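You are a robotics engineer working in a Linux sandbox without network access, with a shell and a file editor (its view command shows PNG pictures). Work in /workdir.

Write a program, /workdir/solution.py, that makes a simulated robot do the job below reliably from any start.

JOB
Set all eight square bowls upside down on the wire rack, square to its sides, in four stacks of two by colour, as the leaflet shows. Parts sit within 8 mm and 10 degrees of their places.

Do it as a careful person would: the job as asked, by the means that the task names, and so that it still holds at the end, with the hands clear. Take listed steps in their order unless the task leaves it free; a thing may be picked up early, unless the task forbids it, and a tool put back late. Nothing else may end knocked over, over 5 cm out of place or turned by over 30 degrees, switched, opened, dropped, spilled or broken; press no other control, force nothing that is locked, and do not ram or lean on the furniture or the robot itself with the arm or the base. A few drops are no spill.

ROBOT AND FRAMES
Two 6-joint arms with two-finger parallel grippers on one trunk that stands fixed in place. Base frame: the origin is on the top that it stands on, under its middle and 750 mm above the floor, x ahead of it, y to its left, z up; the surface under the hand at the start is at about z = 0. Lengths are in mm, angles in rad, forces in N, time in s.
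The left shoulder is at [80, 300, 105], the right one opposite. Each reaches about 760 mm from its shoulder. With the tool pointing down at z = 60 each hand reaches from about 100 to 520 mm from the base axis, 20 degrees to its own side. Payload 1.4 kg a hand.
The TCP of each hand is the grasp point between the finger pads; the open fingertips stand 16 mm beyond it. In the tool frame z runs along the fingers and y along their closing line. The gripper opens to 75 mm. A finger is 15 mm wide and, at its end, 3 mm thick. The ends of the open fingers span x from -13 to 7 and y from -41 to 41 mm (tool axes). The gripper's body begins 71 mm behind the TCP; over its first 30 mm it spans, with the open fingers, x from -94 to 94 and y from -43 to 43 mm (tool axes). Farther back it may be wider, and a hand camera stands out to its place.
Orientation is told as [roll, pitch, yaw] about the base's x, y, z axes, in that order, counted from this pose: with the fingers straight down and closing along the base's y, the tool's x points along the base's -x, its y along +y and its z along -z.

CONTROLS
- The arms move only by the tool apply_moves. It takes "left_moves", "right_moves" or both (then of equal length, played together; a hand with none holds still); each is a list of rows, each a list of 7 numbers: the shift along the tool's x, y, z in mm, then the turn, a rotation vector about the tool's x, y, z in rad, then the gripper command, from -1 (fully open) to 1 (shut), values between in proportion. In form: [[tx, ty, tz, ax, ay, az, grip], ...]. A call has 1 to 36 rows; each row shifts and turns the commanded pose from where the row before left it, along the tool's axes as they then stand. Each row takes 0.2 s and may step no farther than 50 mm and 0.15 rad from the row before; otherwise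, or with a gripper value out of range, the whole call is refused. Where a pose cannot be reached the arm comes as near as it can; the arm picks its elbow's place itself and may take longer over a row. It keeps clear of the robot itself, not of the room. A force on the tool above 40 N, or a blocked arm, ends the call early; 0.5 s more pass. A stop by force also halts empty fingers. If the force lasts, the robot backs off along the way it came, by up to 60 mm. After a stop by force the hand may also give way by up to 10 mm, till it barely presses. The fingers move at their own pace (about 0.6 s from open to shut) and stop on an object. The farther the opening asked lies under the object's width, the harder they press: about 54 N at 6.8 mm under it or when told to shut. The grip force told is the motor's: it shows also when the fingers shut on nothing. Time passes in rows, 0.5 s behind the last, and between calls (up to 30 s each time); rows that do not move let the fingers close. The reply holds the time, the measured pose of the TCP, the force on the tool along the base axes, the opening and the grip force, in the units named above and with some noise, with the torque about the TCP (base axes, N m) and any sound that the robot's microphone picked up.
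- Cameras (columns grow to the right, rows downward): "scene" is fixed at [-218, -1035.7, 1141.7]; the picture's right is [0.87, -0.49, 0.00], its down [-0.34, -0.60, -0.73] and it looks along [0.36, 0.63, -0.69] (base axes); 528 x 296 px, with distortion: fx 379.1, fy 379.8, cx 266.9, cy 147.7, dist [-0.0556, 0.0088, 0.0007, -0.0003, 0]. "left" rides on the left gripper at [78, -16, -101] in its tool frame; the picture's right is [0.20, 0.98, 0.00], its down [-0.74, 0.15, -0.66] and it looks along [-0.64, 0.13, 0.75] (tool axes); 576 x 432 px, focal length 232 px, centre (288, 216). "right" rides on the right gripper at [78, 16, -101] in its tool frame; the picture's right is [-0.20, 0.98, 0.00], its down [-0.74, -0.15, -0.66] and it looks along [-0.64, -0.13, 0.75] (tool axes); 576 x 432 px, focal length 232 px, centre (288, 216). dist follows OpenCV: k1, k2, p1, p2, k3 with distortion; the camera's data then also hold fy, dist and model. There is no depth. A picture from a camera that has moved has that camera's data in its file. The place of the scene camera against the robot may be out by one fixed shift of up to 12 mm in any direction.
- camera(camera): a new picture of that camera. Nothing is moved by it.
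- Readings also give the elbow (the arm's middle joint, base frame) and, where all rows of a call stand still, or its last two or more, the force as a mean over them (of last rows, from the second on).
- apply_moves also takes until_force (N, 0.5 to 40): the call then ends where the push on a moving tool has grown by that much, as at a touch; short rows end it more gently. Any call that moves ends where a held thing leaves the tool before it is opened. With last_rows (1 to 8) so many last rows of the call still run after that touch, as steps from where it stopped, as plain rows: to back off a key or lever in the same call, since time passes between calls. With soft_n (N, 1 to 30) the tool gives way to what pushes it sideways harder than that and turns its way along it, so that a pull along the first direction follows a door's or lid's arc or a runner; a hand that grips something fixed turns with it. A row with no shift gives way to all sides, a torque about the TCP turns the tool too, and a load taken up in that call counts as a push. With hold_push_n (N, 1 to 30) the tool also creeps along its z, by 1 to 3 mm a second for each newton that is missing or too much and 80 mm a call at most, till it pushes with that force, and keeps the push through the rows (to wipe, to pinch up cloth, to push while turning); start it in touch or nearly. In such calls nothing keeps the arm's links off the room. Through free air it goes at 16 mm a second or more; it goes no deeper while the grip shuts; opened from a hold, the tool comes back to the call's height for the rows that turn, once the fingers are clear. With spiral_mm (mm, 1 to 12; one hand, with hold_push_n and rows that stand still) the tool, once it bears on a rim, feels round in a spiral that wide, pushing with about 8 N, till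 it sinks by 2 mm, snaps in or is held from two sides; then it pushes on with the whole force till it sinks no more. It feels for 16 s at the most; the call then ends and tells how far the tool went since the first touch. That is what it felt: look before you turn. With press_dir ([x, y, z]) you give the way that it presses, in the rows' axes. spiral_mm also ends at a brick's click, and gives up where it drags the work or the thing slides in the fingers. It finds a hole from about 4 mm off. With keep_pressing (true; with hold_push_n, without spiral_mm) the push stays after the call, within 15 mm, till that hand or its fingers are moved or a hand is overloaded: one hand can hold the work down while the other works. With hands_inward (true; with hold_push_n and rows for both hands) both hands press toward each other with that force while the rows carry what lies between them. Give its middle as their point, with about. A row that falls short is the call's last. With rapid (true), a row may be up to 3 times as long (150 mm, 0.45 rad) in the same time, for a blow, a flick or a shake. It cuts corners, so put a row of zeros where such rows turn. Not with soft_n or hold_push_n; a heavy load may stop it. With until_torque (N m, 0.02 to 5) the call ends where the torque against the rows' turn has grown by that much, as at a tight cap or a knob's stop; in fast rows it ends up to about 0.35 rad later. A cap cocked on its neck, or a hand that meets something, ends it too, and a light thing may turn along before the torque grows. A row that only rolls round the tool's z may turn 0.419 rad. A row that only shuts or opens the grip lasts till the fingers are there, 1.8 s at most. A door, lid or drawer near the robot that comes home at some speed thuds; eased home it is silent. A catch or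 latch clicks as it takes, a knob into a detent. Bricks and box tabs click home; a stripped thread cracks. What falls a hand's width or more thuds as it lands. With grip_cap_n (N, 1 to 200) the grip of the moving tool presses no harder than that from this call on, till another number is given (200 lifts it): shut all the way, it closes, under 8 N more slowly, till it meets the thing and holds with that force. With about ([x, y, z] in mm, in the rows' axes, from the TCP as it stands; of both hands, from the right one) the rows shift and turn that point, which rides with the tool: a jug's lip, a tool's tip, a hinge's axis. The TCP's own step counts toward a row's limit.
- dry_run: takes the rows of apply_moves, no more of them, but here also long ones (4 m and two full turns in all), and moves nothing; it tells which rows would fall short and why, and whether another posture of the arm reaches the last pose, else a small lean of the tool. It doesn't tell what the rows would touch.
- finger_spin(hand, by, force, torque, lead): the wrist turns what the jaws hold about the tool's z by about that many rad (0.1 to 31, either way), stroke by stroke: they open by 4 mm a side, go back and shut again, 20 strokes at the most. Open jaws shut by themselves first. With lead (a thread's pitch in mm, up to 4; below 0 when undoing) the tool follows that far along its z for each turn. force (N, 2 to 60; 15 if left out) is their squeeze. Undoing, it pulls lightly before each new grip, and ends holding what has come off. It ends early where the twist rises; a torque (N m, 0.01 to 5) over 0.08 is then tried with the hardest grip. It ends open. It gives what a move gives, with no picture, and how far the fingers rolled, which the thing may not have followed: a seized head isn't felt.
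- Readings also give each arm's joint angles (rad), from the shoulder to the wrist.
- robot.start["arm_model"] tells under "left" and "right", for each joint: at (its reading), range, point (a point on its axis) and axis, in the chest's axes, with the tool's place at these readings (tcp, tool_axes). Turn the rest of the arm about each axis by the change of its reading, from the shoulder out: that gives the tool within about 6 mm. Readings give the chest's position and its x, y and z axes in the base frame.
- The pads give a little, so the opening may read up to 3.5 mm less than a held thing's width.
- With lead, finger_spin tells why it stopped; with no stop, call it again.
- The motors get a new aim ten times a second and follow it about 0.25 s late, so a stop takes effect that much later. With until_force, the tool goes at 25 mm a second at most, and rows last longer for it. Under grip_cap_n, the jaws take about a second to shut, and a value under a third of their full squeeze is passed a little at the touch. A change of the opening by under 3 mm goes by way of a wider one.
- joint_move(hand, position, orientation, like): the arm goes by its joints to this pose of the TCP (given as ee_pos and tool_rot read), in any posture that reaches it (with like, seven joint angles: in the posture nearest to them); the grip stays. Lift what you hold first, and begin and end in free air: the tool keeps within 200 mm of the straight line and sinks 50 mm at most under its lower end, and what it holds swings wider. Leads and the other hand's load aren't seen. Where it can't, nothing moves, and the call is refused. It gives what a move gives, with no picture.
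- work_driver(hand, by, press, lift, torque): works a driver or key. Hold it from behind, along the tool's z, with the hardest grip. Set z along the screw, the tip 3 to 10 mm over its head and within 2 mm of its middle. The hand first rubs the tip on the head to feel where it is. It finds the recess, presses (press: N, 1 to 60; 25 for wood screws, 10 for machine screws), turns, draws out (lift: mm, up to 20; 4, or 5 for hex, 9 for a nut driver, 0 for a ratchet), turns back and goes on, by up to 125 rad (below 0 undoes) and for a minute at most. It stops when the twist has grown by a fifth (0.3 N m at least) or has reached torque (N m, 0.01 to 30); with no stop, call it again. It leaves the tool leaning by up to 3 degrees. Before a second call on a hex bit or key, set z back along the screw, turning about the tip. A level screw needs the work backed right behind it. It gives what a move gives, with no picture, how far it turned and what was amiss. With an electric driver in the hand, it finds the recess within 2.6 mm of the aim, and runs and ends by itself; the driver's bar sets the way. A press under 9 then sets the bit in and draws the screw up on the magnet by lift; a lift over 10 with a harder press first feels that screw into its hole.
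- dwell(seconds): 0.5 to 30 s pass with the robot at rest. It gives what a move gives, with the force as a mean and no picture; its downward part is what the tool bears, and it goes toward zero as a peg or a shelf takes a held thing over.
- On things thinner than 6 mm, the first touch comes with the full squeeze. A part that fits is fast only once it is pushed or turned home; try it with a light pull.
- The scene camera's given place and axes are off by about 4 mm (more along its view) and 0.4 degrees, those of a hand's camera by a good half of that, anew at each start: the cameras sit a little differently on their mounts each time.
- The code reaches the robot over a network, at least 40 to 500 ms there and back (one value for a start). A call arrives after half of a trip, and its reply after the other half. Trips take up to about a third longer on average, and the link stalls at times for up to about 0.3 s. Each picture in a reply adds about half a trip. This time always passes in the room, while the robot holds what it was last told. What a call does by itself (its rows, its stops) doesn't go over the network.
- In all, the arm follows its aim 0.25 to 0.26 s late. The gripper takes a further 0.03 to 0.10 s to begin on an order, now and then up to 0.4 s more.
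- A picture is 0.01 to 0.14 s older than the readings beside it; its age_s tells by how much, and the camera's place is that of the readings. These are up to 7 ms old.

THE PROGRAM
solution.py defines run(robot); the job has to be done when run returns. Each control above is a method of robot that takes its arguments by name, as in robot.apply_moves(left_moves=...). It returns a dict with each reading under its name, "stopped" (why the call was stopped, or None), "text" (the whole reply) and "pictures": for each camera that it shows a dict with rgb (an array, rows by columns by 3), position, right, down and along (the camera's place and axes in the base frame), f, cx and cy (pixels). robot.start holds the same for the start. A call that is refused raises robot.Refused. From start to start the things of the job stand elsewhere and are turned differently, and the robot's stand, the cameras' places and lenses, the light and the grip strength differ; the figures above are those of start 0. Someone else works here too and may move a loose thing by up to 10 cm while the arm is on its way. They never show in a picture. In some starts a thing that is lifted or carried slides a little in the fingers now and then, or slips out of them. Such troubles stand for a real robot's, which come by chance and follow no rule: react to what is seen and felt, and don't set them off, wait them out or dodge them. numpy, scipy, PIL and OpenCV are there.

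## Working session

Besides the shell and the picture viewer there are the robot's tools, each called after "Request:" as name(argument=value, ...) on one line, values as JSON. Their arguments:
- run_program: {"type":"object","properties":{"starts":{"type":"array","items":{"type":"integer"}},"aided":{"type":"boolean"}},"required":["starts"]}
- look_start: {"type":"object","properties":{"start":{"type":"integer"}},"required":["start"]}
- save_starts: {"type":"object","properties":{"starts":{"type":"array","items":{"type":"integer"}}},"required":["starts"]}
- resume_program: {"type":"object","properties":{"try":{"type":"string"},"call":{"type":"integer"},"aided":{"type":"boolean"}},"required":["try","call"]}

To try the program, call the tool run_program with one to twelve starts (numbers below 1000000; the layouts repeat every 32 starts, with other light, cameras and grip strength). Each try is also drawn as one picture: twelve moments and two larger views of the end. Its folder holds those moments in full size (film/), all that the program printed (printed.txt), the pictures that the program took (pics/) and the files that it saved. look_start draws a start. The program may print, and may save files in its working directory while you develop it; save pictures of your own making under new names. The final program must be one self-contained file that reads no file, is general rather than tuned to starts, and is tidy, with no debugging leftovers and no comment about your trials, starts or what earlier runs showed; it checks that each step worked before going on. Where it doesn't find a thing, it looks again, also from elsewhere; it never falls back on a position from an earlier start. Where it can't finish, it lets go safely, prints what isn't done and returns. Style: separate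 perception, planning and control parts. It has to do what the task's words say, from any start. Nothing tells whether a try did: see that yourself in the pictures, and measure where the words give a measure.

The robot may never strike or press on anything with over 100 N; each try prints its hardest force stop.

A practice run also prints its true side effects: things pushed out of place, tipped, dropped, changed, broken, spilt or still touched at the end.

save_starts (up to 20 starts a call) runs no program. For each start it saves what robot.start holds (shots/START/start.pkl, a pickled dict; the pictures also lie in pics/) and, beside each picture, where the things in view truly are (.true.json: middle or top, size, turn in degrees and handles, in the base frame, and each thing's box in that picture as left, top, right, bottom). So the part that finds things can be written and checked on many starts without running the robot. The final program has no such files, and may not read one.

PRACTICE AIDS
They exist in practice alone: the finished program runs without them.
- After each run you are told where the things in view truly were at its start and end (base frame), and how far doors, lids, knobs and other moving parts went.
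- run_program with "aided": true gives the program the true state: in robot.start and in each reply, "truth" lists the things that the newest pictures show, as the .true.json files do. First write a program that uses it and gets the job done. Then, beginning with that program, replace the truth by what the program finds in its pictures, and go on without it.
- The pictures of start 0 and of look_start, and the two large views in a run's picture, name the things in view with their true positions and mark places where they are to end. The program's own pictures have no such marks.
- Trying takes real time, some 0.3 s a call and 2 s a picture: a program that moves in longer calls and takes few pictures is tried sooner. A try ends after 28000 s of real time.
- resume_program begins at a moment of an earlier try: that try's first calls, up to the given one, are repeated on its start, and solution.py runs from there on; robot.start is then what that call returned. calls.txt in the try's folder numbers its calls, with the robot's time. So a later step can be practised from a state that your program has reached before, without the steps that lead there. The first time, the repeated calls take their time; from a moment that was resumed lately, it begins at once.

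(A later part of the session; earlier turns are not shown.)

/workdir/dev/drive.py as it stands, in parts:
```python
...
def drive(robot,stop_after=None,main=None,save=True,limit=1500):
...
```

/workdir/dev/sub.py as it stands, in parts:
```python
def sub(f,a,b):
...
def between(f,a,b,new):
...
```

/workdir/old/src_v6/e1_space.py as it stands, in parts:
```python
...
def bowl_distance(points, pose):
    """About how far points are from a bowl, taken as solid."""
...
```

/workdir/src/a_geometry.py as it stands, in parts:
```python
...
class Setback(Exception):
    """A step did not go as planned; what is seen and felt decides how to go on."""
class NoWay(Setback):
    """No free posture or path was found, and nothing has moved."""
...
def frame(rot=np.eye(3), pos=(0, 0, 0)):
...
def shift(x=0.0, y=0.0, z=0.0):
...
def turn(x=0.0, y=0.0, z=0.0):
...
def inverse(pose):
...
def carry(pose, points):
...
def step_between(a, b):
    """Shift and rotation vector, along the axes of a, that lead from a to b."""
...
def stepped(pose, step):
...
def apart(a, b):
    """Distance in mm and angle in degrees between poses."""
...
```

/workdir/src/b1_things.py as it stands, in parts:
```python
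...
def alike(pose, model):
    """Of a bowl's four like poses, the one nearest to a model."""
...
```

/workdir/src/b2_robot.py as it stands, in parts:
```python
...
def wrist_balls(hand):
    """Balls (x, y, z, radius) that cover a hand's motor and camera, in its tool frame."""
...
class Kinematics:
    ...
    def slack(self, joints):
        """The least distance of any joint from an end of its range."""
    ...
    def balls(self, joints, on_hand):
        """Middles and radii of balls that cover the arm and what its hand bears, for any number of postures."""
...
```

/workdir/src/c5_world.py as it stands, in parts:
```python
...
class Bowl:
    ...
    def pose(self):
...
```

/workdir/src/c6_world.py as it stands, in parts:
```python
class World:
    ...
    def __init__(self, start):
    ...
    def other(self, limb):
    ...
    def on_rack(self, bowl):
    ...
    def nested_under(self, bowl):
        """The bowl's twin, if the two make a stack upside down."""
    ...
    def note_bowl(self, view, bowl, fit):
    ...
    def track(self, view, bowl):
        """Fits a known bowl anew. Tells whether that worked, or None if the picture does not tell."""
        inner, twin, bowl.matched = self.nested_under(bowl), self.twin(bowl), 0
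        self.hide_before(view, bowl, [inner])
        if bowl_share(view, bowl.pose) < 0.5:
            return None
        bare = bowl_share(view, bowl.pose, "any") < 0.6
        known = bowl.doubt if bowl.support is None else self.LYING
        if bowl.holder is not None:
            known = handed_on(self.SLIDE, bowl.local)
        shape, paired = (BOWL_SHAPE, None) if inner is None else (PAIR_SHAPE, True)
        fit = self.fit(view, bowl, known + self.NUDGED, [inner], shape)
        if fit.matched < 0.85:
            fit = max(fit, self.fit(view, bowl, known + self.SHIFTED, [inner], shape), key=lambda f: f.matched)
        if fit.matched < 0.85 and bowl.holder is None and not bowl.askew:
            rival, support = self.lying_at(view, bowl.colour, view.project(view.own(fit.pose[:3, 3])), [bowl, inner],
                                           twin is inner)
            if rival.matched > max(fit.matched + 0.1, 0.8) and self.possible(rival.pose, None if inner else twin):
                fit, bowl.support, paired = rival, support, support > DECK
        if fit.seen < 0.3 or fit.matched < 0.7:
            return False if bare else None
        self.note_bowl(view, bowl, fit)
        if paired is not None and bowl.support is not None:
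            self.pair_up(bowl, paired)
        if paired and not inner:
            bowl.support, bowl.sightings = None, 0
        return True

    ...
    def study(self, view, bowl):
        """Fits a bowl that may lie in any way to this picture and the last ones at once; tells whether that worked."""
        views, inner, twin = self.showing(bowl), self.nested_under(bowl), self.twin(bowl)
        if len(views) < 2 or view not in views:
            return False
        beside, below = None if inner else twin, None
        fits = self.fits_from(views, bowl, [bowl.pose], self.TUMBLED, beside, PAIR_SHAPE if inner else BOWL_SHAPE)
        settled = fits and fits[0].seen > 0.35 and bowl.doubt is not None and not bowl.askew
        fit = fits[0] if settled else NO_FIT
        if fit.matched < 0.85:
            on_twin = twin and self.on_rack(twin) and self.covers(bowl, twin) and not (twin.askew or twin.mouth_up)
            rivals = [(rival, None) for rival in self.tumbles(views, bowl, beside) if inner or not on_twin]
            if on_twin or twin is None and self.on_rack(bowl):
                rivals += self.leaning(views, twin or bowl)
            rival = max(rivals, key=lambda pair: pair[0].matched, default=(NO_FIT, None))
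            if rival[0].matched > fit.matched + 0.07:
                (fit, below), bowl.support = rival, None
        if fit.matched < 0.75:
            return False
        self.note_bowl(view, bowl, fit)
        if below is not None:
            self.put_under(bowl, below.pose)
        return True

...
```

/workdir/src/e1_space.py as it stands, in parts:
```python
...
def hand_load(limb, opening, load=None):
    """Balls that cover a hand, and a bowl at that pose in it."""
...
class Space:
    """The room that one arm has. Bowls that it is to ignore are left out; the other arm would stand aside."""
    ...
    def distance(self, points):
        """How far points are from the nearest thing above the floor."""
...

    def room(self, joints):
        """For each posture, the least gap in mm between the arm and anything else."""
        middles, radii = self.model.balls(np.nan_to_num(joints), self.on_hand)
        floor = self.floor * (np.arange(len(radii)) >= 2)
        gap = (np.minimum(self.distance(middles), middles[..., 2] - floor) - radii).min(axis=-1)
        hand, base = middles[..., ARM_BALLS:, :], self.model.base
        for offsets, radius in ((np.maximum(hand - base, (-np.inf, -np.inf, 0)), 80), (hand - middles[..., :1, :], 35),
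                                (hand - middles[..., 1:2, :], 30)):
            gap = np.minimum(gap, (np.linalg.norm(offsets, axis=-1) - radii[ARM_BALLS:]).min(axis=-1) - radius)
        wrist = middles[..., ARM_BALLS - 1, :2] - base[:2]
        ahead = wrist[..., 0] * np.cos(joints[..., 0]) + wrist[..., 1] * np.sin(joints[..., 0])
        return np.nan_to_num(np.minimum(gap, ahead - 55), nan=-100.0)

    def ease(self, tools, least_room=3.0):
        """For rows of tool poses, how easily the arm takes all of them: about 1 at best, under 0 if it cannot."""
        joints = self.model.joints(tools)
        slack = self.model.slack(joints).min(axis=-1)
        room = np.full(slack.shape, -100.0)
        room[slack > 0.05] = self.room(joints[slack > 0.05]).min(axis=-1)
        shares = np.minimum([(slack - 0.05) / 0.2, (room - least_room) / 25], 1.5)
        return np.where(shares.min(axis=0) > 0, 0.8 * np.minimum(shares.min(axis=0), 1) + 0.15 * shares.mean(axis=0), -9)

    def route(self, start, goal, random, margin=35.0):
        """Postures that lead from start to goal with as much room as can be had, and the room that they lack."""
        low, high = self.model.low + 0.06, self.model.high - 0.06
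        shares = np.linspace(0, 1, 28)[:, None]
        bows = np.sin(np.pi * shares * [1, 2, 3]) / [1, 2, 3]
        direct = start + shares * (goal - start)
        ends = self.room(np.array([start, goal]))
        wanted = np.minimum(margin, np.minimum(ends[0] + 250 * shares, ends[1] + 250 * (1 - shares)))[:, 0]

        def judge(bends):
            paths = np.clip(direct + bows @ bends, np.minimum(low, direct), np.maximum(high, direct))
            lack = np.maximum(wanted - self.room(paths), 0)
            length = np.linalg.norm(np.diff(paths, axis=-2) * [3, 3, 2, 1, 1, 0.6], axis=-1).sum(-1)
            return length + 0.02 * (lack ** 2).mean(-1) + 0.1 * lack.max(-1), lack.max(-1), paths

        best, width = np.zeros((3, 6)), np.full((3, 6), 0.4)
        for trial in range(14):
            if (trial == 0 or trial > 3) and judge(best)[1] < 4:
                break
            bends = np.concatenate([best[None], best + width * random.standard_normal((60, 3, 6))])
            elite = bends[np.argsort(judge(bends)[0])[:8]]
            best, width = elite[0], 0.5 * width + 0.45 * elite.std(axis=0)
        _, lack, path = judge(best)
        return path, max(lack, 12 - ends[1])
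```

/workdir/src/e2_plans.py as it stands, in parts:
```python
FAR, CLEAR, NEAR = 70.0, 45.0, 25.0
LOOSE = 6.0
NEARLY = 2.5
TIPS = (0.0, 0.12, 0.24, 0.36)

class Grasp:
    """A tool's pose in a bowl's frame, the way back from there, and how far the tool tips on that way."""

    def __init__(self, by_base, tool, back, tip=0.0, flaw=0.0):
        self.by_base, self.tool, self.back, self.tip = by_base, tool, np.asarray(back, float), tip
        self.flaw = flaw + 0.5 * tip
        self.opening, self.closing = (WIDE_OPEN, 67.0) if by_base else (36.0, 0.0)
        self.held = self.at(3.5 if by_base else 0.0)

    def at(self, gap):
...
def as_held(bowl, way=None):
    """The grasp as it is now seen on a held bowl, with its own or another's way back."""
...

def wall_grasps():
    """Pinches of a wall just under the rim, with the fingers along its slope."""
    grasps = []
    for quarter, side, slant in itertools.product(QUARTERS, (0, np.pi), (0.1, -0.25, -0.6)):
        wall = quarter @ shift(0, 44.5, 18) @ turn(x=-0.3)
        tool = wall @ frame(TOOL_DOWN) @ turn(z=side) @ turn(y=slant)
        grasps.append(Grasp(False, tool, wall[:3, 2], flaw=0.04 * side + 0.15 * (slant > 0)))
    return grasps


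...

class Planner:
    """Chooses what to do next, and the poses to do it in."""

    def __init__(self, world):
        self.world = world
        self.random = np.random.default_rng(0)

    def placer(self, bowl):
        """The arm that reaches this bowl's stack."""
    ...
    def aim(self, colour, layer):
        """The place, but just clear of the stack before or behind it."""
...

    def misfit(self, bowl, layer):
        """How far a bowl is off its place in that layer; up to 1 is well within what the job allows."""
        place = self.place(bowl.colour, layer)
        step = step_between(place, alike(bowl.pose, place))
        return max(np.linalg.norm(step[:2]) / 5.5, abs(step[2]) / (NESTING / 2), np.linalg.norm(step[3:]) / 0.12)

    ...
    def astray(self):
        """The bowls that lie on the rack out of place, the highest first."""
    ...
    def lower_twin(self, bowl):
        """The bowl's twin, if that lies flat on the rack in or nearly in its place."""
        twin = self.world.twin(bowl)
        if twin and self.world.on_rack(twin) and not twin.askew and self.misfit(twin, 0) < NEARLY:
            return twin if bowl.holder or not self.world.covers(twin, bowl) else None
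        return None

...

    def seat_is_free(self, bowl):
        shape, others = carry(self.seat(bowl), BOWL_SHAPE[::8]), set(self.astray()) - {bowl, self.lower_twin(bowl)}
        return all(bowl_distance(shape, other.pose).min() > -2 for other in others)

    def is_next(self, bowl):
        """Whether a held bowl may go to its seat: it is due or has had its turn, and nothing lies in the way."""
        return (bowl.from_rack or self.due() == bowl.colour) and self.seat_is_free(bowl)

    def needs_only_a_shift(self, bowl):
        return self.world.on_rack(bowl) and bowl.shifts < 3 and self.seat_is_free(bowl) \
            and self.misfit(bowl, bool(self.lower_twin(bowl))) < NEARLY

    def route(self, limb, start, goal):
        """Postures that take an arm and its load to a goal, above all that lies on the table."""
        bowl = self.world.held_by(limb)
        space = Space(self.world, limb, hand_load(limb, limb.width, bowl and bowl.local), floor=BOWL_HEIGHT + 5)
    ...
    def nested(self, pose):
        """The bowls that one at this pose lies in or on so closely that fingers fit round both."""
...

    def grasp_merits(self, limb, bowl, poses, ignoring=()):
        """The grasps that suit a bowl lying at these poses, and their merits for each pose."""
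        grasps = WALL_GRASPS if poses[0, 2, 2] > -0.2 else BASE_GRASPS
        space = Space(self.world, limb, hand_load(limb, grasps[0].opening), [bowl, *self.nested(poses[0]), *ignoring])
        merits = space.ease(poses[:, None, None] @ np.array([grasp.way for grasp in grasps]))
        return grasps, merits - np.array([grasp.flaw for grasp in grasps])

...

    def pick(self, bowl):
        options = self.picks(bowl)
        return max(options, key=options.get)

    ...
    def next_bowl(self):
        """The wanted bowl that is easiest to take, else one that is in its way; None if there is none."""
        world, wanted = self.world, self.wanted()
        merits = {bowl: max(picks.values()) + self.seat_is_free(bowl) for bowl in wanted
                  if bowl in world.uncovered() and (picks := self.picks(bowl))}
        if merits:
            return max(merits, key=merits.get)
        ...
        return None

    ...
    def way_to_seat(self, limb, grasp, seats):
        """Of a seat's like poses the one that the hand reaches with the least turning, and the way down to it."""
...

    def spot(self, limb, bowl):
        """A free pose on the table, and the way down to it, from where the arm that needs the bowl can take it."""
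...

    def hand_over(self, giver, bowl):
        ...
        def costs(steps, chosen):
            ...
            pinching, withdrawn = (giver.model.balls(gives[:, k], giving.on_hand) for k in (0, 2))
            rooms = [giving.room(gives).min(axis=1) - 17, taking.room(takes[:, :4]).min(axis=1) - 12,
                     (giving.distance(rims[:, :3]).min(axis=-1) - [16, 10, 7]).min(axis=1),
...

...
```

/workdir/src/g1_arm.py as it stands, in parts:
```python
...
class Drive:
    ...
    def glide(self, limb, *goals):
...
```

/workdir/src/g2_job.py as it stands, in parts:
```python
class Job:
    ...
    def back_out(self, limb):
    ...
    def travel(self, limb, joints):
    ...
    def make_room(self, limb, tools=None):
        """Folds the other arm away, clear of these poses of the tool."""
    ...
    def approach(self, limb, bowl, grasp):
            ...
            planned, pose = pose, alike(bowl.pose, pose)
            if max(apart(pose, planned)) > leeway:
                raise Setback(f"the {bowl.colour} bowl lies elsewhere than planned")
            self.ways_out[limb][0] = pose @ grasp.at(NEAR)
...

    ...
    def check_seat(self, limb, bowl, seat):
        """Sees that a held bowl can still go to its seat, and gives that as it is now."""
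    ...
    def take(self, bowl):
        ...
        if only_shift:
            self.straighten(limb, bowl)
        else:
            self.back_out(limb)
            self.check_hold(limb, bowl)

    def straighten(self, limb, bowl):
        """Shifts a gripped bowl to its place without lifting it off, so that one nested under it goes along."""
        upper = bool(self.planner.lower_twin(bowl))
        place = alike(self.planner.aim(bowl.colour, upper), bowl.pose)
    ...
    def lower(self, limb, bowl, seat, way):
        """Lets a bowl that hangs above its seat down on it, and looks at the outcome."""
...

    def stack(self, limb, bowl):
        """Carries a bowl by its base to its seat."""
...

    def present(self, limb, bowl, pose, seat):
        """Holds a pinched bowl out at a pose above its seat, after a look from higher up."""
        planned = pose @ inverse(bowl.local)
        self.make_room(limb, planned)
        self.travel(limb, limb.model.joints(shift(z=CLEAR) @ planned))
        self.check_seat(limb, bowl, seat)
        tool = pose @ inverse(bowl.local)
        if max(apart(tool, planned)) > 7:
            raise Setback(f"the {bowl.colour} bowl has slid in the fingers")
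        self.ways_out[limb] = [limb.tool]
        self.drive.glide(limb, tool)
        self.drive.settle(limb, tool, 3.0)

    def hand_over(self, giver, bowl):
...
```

```bash
cd /workdir/dev; python - <<'E'
from sub import *
f='src/c6_world.py'
sub(f,"                (fit, below), bowl.support = rival, None\n","                fit, below = rival\n")
sub(f,"""        self.note_bowl(view, bowl, fit)
        if below is not None:""","""        self.note_bowl(view, bowl, fit)
        bowl.support = None
        if below is not None:""")
f='src/e1_space.py'
sub(f,'''    def room(self, joints):
        """For each posture, the least gap in mm between the arm and anything else."""
        middles, radii = self.model.balls(np.nan_to_num(joints), self.on_hand)
        floor = self.floor * (np.arange(len(radii)) >= 2)
        gap = (np.minimum(self.distance(middles), middles[..., 2] - floor) - radii).min(axis=-1)
''','''    def room(self, joints, for_links=0.0):
        """For each posture, the least gap in mm between the arm and anything else. The links may ask for more."""
        middles, radii = self.model.balls(np.nan_to_num(joints), self.on_hand)
        order = np.arange(len(radii))
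        gaps = np.minimum(self.distance(middles), middles[..., 2] - self.floor * (order >= 2)) - radii
        gap = (gaps - for_links * (order < ARM_BALLS)).min(axis=-1)
''')
sub(f,'''        room[slack > 0.05] = self.room(joints[slack > 0.05]).min(axis=-1)''','''        room[slack > 0.05] = self.room(joints[slack > 0.05], 6 - least_room).min(axis=-1)''')
f='src/e2_plans.py'
sub(f,"NEARLY = 2.5\n","")
sub(f,"def __init__(self, by_base, tool, back, tip=0.0, flaw=0.0):","def __init__(self, by_base, tool, back, tip=0.0, flaw=0.0, spread=36.0):")
sub(f,"if by_base else (36.0, 0.0)","if by_base else (spread, 0.0)")
between(f,"def wall_grasps():","class Planner",'''def wall_grasps(slants=(0.1, -0.25, -0.6), spread=36.0, backward=False):
    """Pinches of a wall just under the rim, with the fingers along its slope. The hand leaves up it, or backward."""
    grasps = []
    for quarter, side, slant in itertools.product(QUARTERS, (0, np.pi), slants):
        wall = quarter @ shift(0, 44.5, 18) @ turn(x=-0.3)
        tool = wall @ frame(TOOL_DOWN) @ turn(z=side) @ turn(y=slant)
        back = -tool[:3, 2] if backward else wall[:3, 2]
        grasps.append(Grasp(False, tool, back, flaw=0.04 * side + 0.15 * (slant > 0), spread=spread))
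    return grasps


def base_grasps(slant=0.7, depth=16.5):
    """Grips across the base, with the tips as far up the wall as the open fingers go. The slant gives the reach."""
    tool = shift(z=depth - BOWL_HEIGHT / 2) @ turn(y=-slant) @ shift(-4, 0, -15)
    return [Grasp(True, quarter @ tool, (0, 0, -1), tip) for quarter in QUARTERS for tip in TIPS]


WALL_GRASPS, BASE_GRASPS = wall_grasps(), base_grasps()
TIGHT_WALL_GRASPS = wall_grasps(spread=22.0) + wall_grasps((-0.4, -0.65, -0.9), 22.0, backward=True)
TIGHT_BASE_GRASPS = BASE_GRASPS + base_grasps(0.35) + base_grasps(1.0)


''')
between(f,"    def misfit(self","    def stack(self",'''    def misfit(self, bowl, layer, allowed=(5.5, 5.0, 0.12)):
        """How far a bowl is off its place in that layer, as a share of what is allowed sideways, up and in turn."""
        place = self.place(bowl.colour, layer)
        step = step_between(place, alike(bowl.pose, place))
        return max(np.linalg.norm(part) / most for part, most in zip(np.split(step, [2, 3]), allowed))

    def near_place(self, bowl, layer):
        return self.world.on_rack(bowl) and not bowl.askew and self.misfit(bowl, layer, (35, 8, 0.35)) < 1

''')
sub(f,"if twin and self.world.on_rack(twin) and not twin.askew and self.misfit(twin, 0) < NEARLY:","if twin and self.near_place(twin, 0):")
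between(f,"    def needs_only_a_shift","    def route(self",'''    def needs_only_a_shift(self, bowl):
        """Whether a bowl, alone or on its twin, lies so near its place that it can be slid there."""
        twin = self.lower_twin(bowl)
        return bowl.shifts < 3 and self.near_place(bowl, bool(twin)) and self.is_free(self.aim(bowl.colour, 0), bowl, twin) \\
            and (twin is None or twin is self.world.nested_under(bowl))

''')
between(f,"    def seat_is_free","    def is_next",'''    def is_free(self, pose, *ignoring):
        shape = carry(pose, BOWL_SHAPE[::8])
        return all(bowl_distance(shape, other.pose).min() > -2 for other in self.astray() if other not in ignoring)

    def seat_is_free(self, bowl):
        return self.is_free(self.seat(bowl), bowl, self.lower_twin(bowl))

''')
between(f,"    def grasp_merits","    def pick(self",'''    def grasp_merits(self, limb, bowl, poses, ignoring=(), tight=False):
        """The grasps that suit a bowl lying at these poses, and their merits for each pose. Tight ones may brush."""
        choice = (TIGHT_WALL_GRASPS, TIGHT_BASE_GRASPS) if tight else (WALL_GRASPS, BASE_GRASPS)
        grasps = choice[int(poses[0, 2, 2] < -0.2)]
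        space = Space(self.world, limb, hand_load(limb, grasps[0].opening), [bowl, *self.nested(poses[0]), *ignoring])
        merits = space.ease(poses[:, None, None] @ np.array([grasp.way for grasp in grasps]), -6.0 if tight else 3.0)
        return grasps, merits - np.array([grasp.flaw for grasp in grasps]) - 0.3 * tight

    def picks(self, bowl, ignoring=()):
        """The merits of the arms and grasps that could take up a bowl."""
        placer = self.placer(bowl)
        best = self.world.other(placer) if bowl.mouth_up else placer
        bonus = 0.6 if bowl.mouth_up else 1.5
        options = {}
        for limb, tight in itertools.product(self.world.limbs.values(), (False, True)):
            if tight and any(limb is other for other, _ in options):
                continue
            grasps, merits = self.grasp_merits(limb, bowl, bowl.pose[None], [self.world.other(limb), *ignoring], tight)
            for grasp, merit in zip(grasps, merits[0]):
                if merit > -1:
                    glare = max((bowl.pose @ grasp.tool @ limb.mount)[0, 2], 0)
                    options[limb, grasp] = merit + bonus * (limb is best) - 0.1 * glare - 0.4 * bowl.tried.count(grasp)
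        return options

    def clears(self, limb, bowl, tools):
        """Whether an arm can take these poses at a bowl without its links or its wrist touching anything."""
        space = Space(self.world, limb, wrist_balls(limb.name), [bowl, self.world.other(limb)])
        joints = limb.model.joints(tools)
        return limb.model.slack(joints).min() > 0 and space.room(joints, 6).min() > -6

''')
sub(f,'''        merits = {bowl: max(picks.values()) + self.seat_is_free(bowl) for bowl in wanted
''','''        merits = {bowl: max(picks.values()) + 3 * (bowl.mouth_up or self.seat_is_free(bowl)) for bowl in wanted
''')
sub(f,'''    def spot(self, limb, bowl):''','''    def hop(self, limb, bowl):
        """The lowest straight way to its seat for a bowl just gripped on the rack: seat, way down and tool poses."""
        seat, way = self.way_to_seat(limb, as_held(bowl), self.seat(bowl) @ QUARTERS)
        space = Space(self.world, limb, hand_load(limb, WIDE_OPEN), self.nested(seat))
        others = Space(self.world, limb, None)
        for height in (NEAR, CLEAR, FAR):
            start, end = bowl.pose @ as_held(bowl).at(height), seat @ way.at(height)
            tools = stepped(start, np.linspace(0, 1, 9)[:, None] * step_between(start, end))
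            rims = np.array([carry(tool @ bowl.local, BOWL_SHAPE[-64::4]) for tool in tools])
            if space.ease(tools[None], -3.0)[0] > -1 and others.distance(rims).min() > 3:
                return seat, way, [start, end, seat @ way.at(NEAR)]
        raise NoWay(f"the {bowl.colour} bowl cannot go straight to its seat")

    def spot(self, limb, bowl):''')
sub(f,"rooms = [giving.room(gives).min(axis=1) - 17, taking.room(takes[:, :4]).min(axis=1) - 12,","rooms = [giving.room(gives, 8).min(axis=1) - 17, taking.room(takes[:, :4], 12).min(axis=1) - 12,")
f='src/g2_job.py'
sub(f,"            if max(apart(pose, planned)) > leeway:\n","            if max(apart(pose, planned)) > leeway or not self.planner.clears(limb, bowl, pose @ grasp.at([0, NEAR])):\n")
sub(f,'''            self.straighten(limb, bowl)
        else:
            self.back_out(limb)
''','''            self.straighten(limb, bowl)
        elif bowl.from_rack and grasp.by_base and limb is planner.placer(bowl) and planner.is_next(bowl):
            seat, way, tools = planner.hop(limb, bowl)
            self.drive.glide(limb, *tools)
            self.lower(limb, bowl, seat, way)
        else:
            self.back_out(limb)
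''')
between(f,"        planned = pose @ inverse(bowl.local)\n","        self.ways_out[limb] = [limb.tool]",'''        tool = pose @ inverse(bowl.local)
        self.make_room(limb, tool)
        self.travel(limb, limb.model.joints(shift(z=CLEAR) @ tool))
        self.check_seat(limb, bowl, seat)
        if max(apart(tool @ bowl.local, pose)) > 5:
            raise Setback(f"the {bowl.colour} bowl has slid in the fingers")
''')
E
python reach.py; cat ho.py | head -30
```

```text
037_start14 7 1.2073656009112401
037_start16 10 0.4271721143529334
up 0 of 60 []
down 0 of 60 []
cocked 1 of 60 [(1, 48, -55, 73)]
import sys,re,glob
for d in sorted(glob.glob('/workdir/runs/'+sys.argv[1]+'*/trace.txt')):
    print(d[14:-10]); L=open(d).read().split('\n')
    for i,l in enumerate(L):
        if '== hand_over' not in l: continue
        j=next((k for k in range(i+1,len(L)) if re.search('== (inspect|recover|take|set_down)',L[k])),len(L)); B=L[i:j]; t=' '.join(B)
        g=[x for x in B if re.search(r'grip \w+ 67',x)]; p=[k for k,x in enumerate(B) if ' part ' in x]; pre=B[:p[0]] if p else B; post=B[p[0]:] if p else []
        g=[x.split()[5] for x in pre if re.search(r'grip \w+ 67',x)]; f=[re.search(r'\[.*\]',x)[0] for x in pre if re.search(r'grip \w+ 67',x)]
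        ih=lambda X:[re.search(r"inhand', (\[.*?\])",x)[1] for x in X if 'inhand' in x]
        er=[re.search(r'err (\[.*?\])',x)[1] for x in pre if 'inhand' in x and 'err' in x]
        st=re.search(r'stopped in row (\d+)',t); pl=re.search(r'tilt (\d+)',t)
        print(l.split()[0],l.split()[4][0],l.split()[5][:2],pl and pl[1],g,f[-1:] and f[-1],'err',er[-1:] and er[-1],'->',f'DROP row {st[1]}' if st else (post[0].split()[4],(ih(post) or [''])[0]) if post else 'none')
```

```bash
cd /workdir; ls; ls src dev; wc -l src/*
```

```text
dev
old
pics
runs
shots
snap
solution.py
src
start0
dev:
__pycache__
build.py
chaos.py
chroma.py
chroma2.py
close_eval.py
close_set.py
data.py
drive.py
dropgeo.py
evalfit.py
exp_hold.py
exp_off.py
expo.py
fake.py
fit_finger.py
hands.py
ho.py
holds.py
insp.py
joint.py
jumps.py
kin.py
last.sh
lib.py
lk.py
mock.py
mont.py
over.py
over2.py
pile.py
rack_ba.py
rackfit.py
reach.py
rec.py
replay.py
res.sh
rig.py
search_ho.py
seat.py
see.py
selfc.py
shape_ba.py
simple.py
snap.sh
stress.py
stress.sh
sub.py
t1.py
t2.py
t3.py
trackeval.py
tumb_cases.py
verd.py
why.py
zoom.py

src:
a_geometry.py
b1_things.py
b2_robot.py
c1_view.py
c2_fingers.py
c3_bowls.py
c4_rack.py
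c5_world.py
c6_world.py
e1_space.py
e2_plans.py
g1_arm.py
g2_job.py
    91 src/a_geometry.py
    69 src/b1_things.py
   133 src/b2_robot.py
   132 src/c1_view.py
    38 src/c2_fingers.py
    87 src/c3_bowls.py
   107 src/c4_rack.py
   148 src/c5_world.py
   349 src/c6_world.py
   112 src/e1_space.py
   366 src/e2_plans.py
   147 src/g1_arm.py
   392 src/g2_job.py
  2171 total
```

```bash
cd /workdir; cat src/a_geometry.py src/b1_things.py src/b2_robot.py; cat dev/build.py
```

```text
"""Sets eight square bowls upside down on the wire rack, in four stacks of two by colour.

One hand pinches a bowl's wall and turns it over. The other takes it by its base and sets it on
the rack, while the first one watches. Lengths are in mm and angles in rad.
"""
import collections
import copy
import itertools

import cv2
import numpy as np
from scipy import ndimage
from scipy.spatial.transform import Rotation


class Setback(Exception):
    """A step did not go as planned; what is seen and felt decides how to go on."""


class NoWay(Setback):
    """No free posture or path was found, and nothing has moved."""


# ----------------------------------------------------------------------------
# Geometry: a pose is a 4x4 matrix, a doubt the covariance of a small step of it
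# ----------------------------------------------------------------------------

def frame(rot=np.eye(3), pos=(0, 0, 0)):
    pose = np.zeros(np.broadcast_shapes(np.shape(rot)[:-2], np.shape(pos)[:-1]) + (4, 4))
    pose[..., :3, :3], pose[..., :3, 3], pose[..., 3, 3] = rot, pos, 1
    return pose


def shift(x=0.0, y=0.0, z=0.0):
    return frame(pos=np.stack(np.broadcast_arrays(x, y, z), -1))


def turn(x=0.0, y=0.0, z=0.0):
    return frame(Rotation.from_rotvec(np.stack(np.broadcast_arrays(x, y, z), -1)).as_matrix())


def inverse(pose):
    back = np.swapaxes(pose[..., :3, :3], -1, -2)
    return frame(back, -(back @ pose[..., :3, 3:])[..., 0])


def carry(pose, points):
    return np.asarray(points, float) @ pose[:3, :3].T + pose[:3, 3]


def step_between(a, b):
    """Shift and rotation vector, along the axes of a, that lead from a to b."""
    delta = inverse(a) @ b
    return np.concatenate([delta[..., :3, 3], Rotation.from_matrix(delta[..., :3, :3]).as_rotvec()], -1)


def stepped(pose, step):
    return pose @ frame(Rotation.from_rotvec(step[..., 3:]).as_matrix(), step[..., :3])


def apart(a, b):
    """Distance in mm and angle in degrees between poses."""
    cosine = ((a[..., :3, :3] * b[..., :3, :3]).sum(axis=(-2, -1)) - 1) / 2
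    return np.linalg.norm(a[..., :3, 3] - b[..., :3, 3], axis=-1), np.degrees(np.arccos(np.clip(cosine, -1, 1)))


def unit(vectors):
    vectors = np.asarray(vectors, float)
    return vectors / np.maximum(np.linalg.norm(vectors, axis=-1, keepdims=True), 1e-9)


def lattice(*axes):
    return np.array(list(itertools.product(*axes)), float)


def box_distance(points, low, high):
    beyond = np.maximum(np.asarray(low) - points, points - np.asarray(high))
    return np.linalg.norm(np.maximum(beyond, 0), axis=-1) + np.minimum(beyond.max(axis=-1), 0)


def doubt(mm, degrees):
    """The doubt of a pose that is known to about so many mm and degrees."""
    return np.diag(np.r_[np.broadcast_to(mm, 3), np.radians(np.broadcast_to(degrees, 3))] ** 2)


def handed_on(frame_doubt, pose):
    """What the doubt of a frame means for a body at that pose in it."""
    back = inverse(pose)
    rot, cross = back[:3, :3], np.cross(back[:3, 3], back[:3, :3].T).T
    lever = np.block([[rot, cross], [np.zeros((3, 3)), rot]])
    return lever @ frame_doubt @ lever.T
# ----------------------------------------------------------------------------
# The things of the job
# ----------------------------------------------------------------------------

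# The shades of each colour as chroma; blue turns teal in the light that a green bowl throws on it.
COLOURS = {"pink": [(0.42, 0.01)], "yellow": [(0.49, 0.38)], "green": [(-0.02, 0.68)],
           "blue": [(-0.45, -0.2), (-0.4, 0.04)]}
BOWL_HEIGHT = 44.0
NESTING = 10.0
# Height over the foot, half width and squareness of the outer wall.
BOWL_PROFILE = np.array([(-0.3, 25, 5.2), (2, 26.6, 4.6), (3.5, 29.7, 4.4), (6, 33.0, 4.15), (9, 35.6, 3.8),
                         (13, 38.2, 3.45), (18, 40.5, 3.1), (25, 42.8, 3.0), (34, 45.1, 2.95), (42.4, 46.8, 2.82)])
UPSIDE_DOWN = turn(x=np.pi)
QUARTERS = turn(z=np.arange(4) * np.pi / 2)

# The rack's frame lies on the table under its middle, with y along the wires.
RACK_BARS = np.array([
    (-105.5, 155.4, 160.2, 105.5, 166.6, 171), (-105.5, -163.4, 160.2, 105.5, -152.2, 171),
    (96.2, -152.4, 145.2, 103.8, 155.6, 152.6), (-104, -152.4, 144.9, -96.6, 155.6, 152.1),
    (94.8, 154.6, 5, 105.5, 165.6, 160), (94.5, -163.7, 5, 105.5, -152.6, 160),
    (-105.5, 154.6, 5, -95, 165.9, 160), (-105.5, -163.7, 5, -94.8, -152.6, 160)]).reshape(-1, 2, 3)
RACK_HALF = np.array([105.5, 165.0])
WIRE_PITCH, WIRE_RADIUS, WIRE_HEIGHT = 16.57, 1.4, 148.0
RACK_WIRES = np.array([((x, -143, WIRE_HEIGHT), (x, 153, WIRE_HEIGHT)) for x in 78.8 - WIRE_PITCH * np.arange(11)]
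                      + [((-95, y, 145.3), (95, y, 145.3)) for y in (138.6, -43.1, -132.3)])
DECK = WIRE_HEIGHT + WIRE_RADIUS

# The leaflet: where the stacks stand on the rack, and the order of colours and layers.
STACKS = {"blue": (48, -55), "pink": (48, 63), "green": (-48, -55), "yellow": (-48, 63)}
ORDER = [(colour, layer) for layer in (0, 1) for colour in STACKS]


def bowl_shape(count=64):
    """Points all over a bowl's outer wall. Its frame lies in its middle, with z toward its mouth."""
    angles = np.arange(count) * 2 * np.pi / count
    height, half, power = BOWL_PROFILE.T[..., None]
    radius = half / (np.abs(np.cos(angles)) ** power + np.abs(np.sin(angles)) ** power) ** (1 / power)
    points = np.stack([radius * np.cos(angles), radius * np.sin(angles), height + 0 * angles - BOWL_HEIGHT / 2], -1)
    return points.reshape(-1, 3)


BOWL_SHAPE = bowl_shape()
PAIR_SHAPE = np.vstack([BOWL_SHAPE, BOWL_SHAPE[-64:] + (0, 0, NESTING)])


def resting(x, y, support, yaw, mouth_up):
    """The pose of a bowl that lies flat at that height."""
    return shift(x, y, support + BOWL_HEIGHT / 2) @ turn(z=yaw) @ (np.eye(4) if mouth_up else UPSIDE_DOWN)


def alike(pose, model):
    """Of a bowl's four like poses, the one nearest to a model."""
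    poses = pose @ QUARTERS
    return poses[np.argmin(apart(model, poses)[1])]


def bowl_distance(points, pose):
    """About how far points are from a bowl, taken as solid."""
    x, y, z = np.moveaxis(carry(inverse(pose), points), -1, 0)
    out = np.cbrt(np.abs(x * x * x) + np.abs(y * y * y)) - np.clip(42 + 0.35 * z, 33, 48)
    up = np.abs(z) - BOWL_HEIGHT / 2
    return np.hypot(np.maximum(out, 0), np.maximum(up, 0)) + np.minimum(np.maximum(out, up), 0)


def rack_distance(points, pose):
    """How far points are from the rack, with the room under its deck taken as solid."""
    points = np.abs(carry(inverse(pose), points))
    return np.minimum(box_distance(points, (-999, -999, -999), (*RACK_HALF, RACK_BARS[2, 1, 2])),
                      box_distance(points, RACK_BARS[0, 0] * [1, 1, 0] - [0, 3, 0], RACK_BARS[0, 1]))
# ----------------------------------------------------------------------------
# The robot's shape and kinematics
# ----------------------------------------------------------------------------

HANDS = ("left", "right")
OTHER = {"left": "right", "right": "left"}
TOOL_DOWN = np.diag([-1.0, 1.0, -1.0])
WIDE_OPEN = 75.0
# Along the tool's z: a finger's far and near edge in x, and its thickness.
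FINGER = np.array([(14.6, -7.1, 5.85, 2.5), (9.9, -11.0, 5.93, 3.36), (-0.1, -19.2, 6.1, 4.98),
                   (-13.1, -29.9, 6.3, 7.21), (-28.1, -42.2, 6.56, 13.24), (-43.1, -54.5, 6.8, 19.26),
                   (-57.0, -66.0, 7.0, 27.0), (-72.0, -75.0, -6.0, 26.0)])
GRIPPER_BODY = lattice((-80, -12), (-50, 50), (-68, -100))
ARM_BALLS = 10


def finger_corners(opening, side, heights):
    """Corners of a finger's sections in the tool frame: inner far, inner near, outer near, outer far."""
    far, near, thick = (np.interp(-np.asarray(heights), -FINGER[:, 0], FINGER[:, k]) for k in (1, 2, 3))
    inner = side * (opening / 2 + 0.029 * (FINGER[0, 0] - heights))
    outer = side * (opening / 2 + thick)
    return np.stack([np.c_[x, y, heights] for x, y in ((far, inner), (near, inner), (near, outer), (far, outer))], 1)


def hand_bodies(opening):
    """The hand as convex bodies in the tool frame."""
    bodies = [GRIPPER_BODY]
    for side in (1, -1):
        corners = finger_corners(opening, side, FINGER[:, 0])
        bodies += [corners[a:b].reshape(-1, 3) for a, b in ((0, 4), (3, 8))]
    return bodies


def wrist_balls(hand):
    """Balls (x, y, z, radius) that cover a hand's motor and camera, in its tool frame."""
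    side = -1 if hand == "left" else 1
    return np.array([(-44, 0, -118, 32), (-44, 0, -150, 32), (88, 18 * side, -112, 20)]
                    + [(x, 0.2 * x * side, -114, 11) for x in (0, 20, 40, 60)])


def hand_balls(hand, opening):
    """Balls that cover a whole hand."""
    balls = [(x, y, -86, 27) for x in (-68, -20) for y in (-22, 22)] + [(-80, 0, -108, 22)]
    for x, out, z, radius in ((0, 1, 11, 6), (-8, 2, 5, 7), (0, 2, -2, 7), (-17, 3, -8, 8), (-2, 3, -15, 9),
                              (-27, 5, -20, 9), (-3, 7, -31, 11), (-22, 7, -33, 12), (-40, 8, -37, 12),
                              (-7, 12, -54, 16), (-32, 12, -56, 16), (-55, 12, -56, 16), (-80, 10, -64, 19)):
        balls += [(x, way * (opening / 2 + out), z, radius) for way in (1, -1)]
    return np.vstack([wrist_balls(hand), balls])


class Kinematics:
    """One arm, with the joints: swing, shoulder, elbow, wrist pitch, wrist yaw, roll."""

    def __init__(self, start, hand):
        model = start["arm_model"][hand]
        used = [0, 1, 3, 4, 5, 6]
        chest = np.array(start["chest position"]).round()
        points = np.array(model["point"])[used] + chest
        axes = unit(np.array(model["axis"])[used])
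        reads, ranges = np.array(model["at"])[used], np.array(model["range"])[used]
        tool = frame(np.array(model["tool_axes"]).T, np.array(model["tcp"]) + chest)
        wrist = points[5] + axes[5] * ((points[4] - points[5]) @ axes[5])
        self.base = np.r_[points[0, :2], points[1, 2]]
        self.reach = np.linalg.norm(points[1, :2] - points[0, :2])
        self.upper = np.linalg.norm(points[2] - points[1])
        self.fore = np.linalg.norm(points[3] - points[2])
        self.neck = np.linalg.norm(wrist - points[3])
        self.offsets, self.stand = np.zeros(6), shift(*self.base)
        self.tip = shift(*(carry(inverse(tool), wrist) * [-1, 0, -1]))
        sense = np.sign([axes[0, 2], 1, 1, 1, -axes[4] @ tool[:3, 0], axes[5] @ tool[:3, 2]])
        ends = self.joints(tool)[:, None] + sense[:, None] * (ranges - reads[:, None])
        self.low, self.high = ends.min(axis=1), ends.max(axis=1)
        self.low[2] = max(self.low[2], 0.3)

    def corrected(self, errors):
        """The same arm with offsets of its joints, a step of its stand and a step of its tool."""
        arm = copy.copy(self)
        arm.offsets, arm.stand, arm.tip = errors[:6], stepped(self.stand, errors[6:12]), stepped(self.tip, errors[12:])
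        return arm

    def joints(self, poses):
        """Joint angles for tool poses; NaN where the arm is too short."""
        poses = inverse(self.stand) @ poses @ inverse(self.tip)
        rot, wrist = poses[..., :3, :3], poses[..., :3, 3]
        swing = np.arctan2(wrist[..., 1], wrist[..., 0])
        out = np.stack([np.cos(swing), np.sin(swing), 0 * swing], -1)
        side = np.stack([-np.sin(swing), np.cos(swing), 0 * swing], -1)
        along = rot[..., 2]
        yaw = np.arcsin(np.clip((along * side).sum(-1), -1, 1))
        pitch = (np.arctan2((along * out).sum(-1), along[..., 2]) + np.pi / 2) % (2 * np.pi) - np.pi / 2
        hinge = np.cos(pitch)[..., None] * out - np.sin(pitch)[..., None] * np.array([0, 0, 1.0])
        roll = np.arctan2(-(rot[..., 1] * hinge).sum(-1), (rot[..., 0] * hinge).sum(-1))
        r = np.hypot(wrist[..., 0], wrist[..., 1]) - self.reach - self.neck * np.sin(pitch)
        z = wrist[..., 2] - self.neck * np.cos(pitch)
        bend = (r * r + z * z - self.upper ** 2 - self.fore ** 2) / (2 * self.upper * self.fore)
        elbow = np.where(np.abs(bend) <= 1, np.arccos(np.clip(bend, -1, 1)), np.nan)
        shoulder = np.arctan2(r, z) - np.arctan2(self.fore * np.sin(elbow), self.upper + self.fore * np.cos(elbow))
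        return np.stack([swing, shoulder, elbow, pitch - shoulder - elbow, yaw, roll], -1) - self.offsets

    def chain(self, joints):
        """Shoulder, elbow, knuckle and wrist points, the wrist yaw's axis and the tool's pose."""
        swing, shoulder, elbow, pitch, yaw, roll = np.moveaxis(joints + self.offsets, -1, 0)[..., None]
        ahead, left, up, origin = self.stand[:3].T
        out, side = np.cos(swing) * ahead + np.sin(swing) * left, np.cos(swing) * left - np.sin(swing) * ahead

        def leaning(angle):
            return np.sin(angle) * out + np.cos(angle) * up

        pitch = shoulder + elbow + pitch
        points = [origin + self.reach * out]
        for length, angle in ((self.upper, shoulder), (self.fore, shoulder + elbow), (self.neck, pitch)):
            points.append(points[-1] + length * leaning(angle))
        hinge = leaning(pitch + np.pi / 2)
        along = np.cos(yaw) * leaning(pitch) + np.sin(yaw) * side
        x_axis = np.cos(roll) * hinge + np.sin(roll) * np.cross(along, hinge)
        return points, hinge, frame(np.stack([x_axis, np.cross(along, x_axis), along], -1), points[-1]) @ self.tip

    def pose(self, joints):
        return self.chain(joints)[2]

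    def slack(self, joints):
        """The least distance of any joint from an end of its range."""
        return np.nan_to_num(np.minimum(joints - self.low, self.high - joints).min(-1), nan=-1.0)

    def balls(self, joints, on_hand):
        """Middles and radii of balls that cover the arm and what its hand bears, for any number of postures."""
        (shoulder, elbow, knuckle, wrist), hinge, poses = self.chain(joints)
        spots = [(shoulder + (elbow - shoulder) * t, 46) for t in (0.5, 0.75)]
        spots += [(elbow + (knuckle - elbow) * t, r) for t, r in ((0, 60), (0.25, 66), (0.5, 56), (0.75, 46), (1, 42))]
        spots += [(wrist - 48 * hinge, 38), (0.5 * (wrist + knuckle) - 25 * hinge, 36), (wrist, 34)]
        hand = on_hand[:, :3] @ np.swapaxes(poses[..., :3, :3], -1, -2) + poses[..., None, :3, 3]
        middles = np.concatenate([np.stack([spot for spot, _ in spots], -2), hand], -2)
        return middles, np.r_[[radius for _, radius in spots], on_hand[:, 3]]
import glob
parts=[open(f).read().strip('\n') for f in sorted(glob.glob('/workdir/src/*.py'))]
open('/workdir/solution.py','w').write('\n\n\n'.join(parts)+'\n')
```

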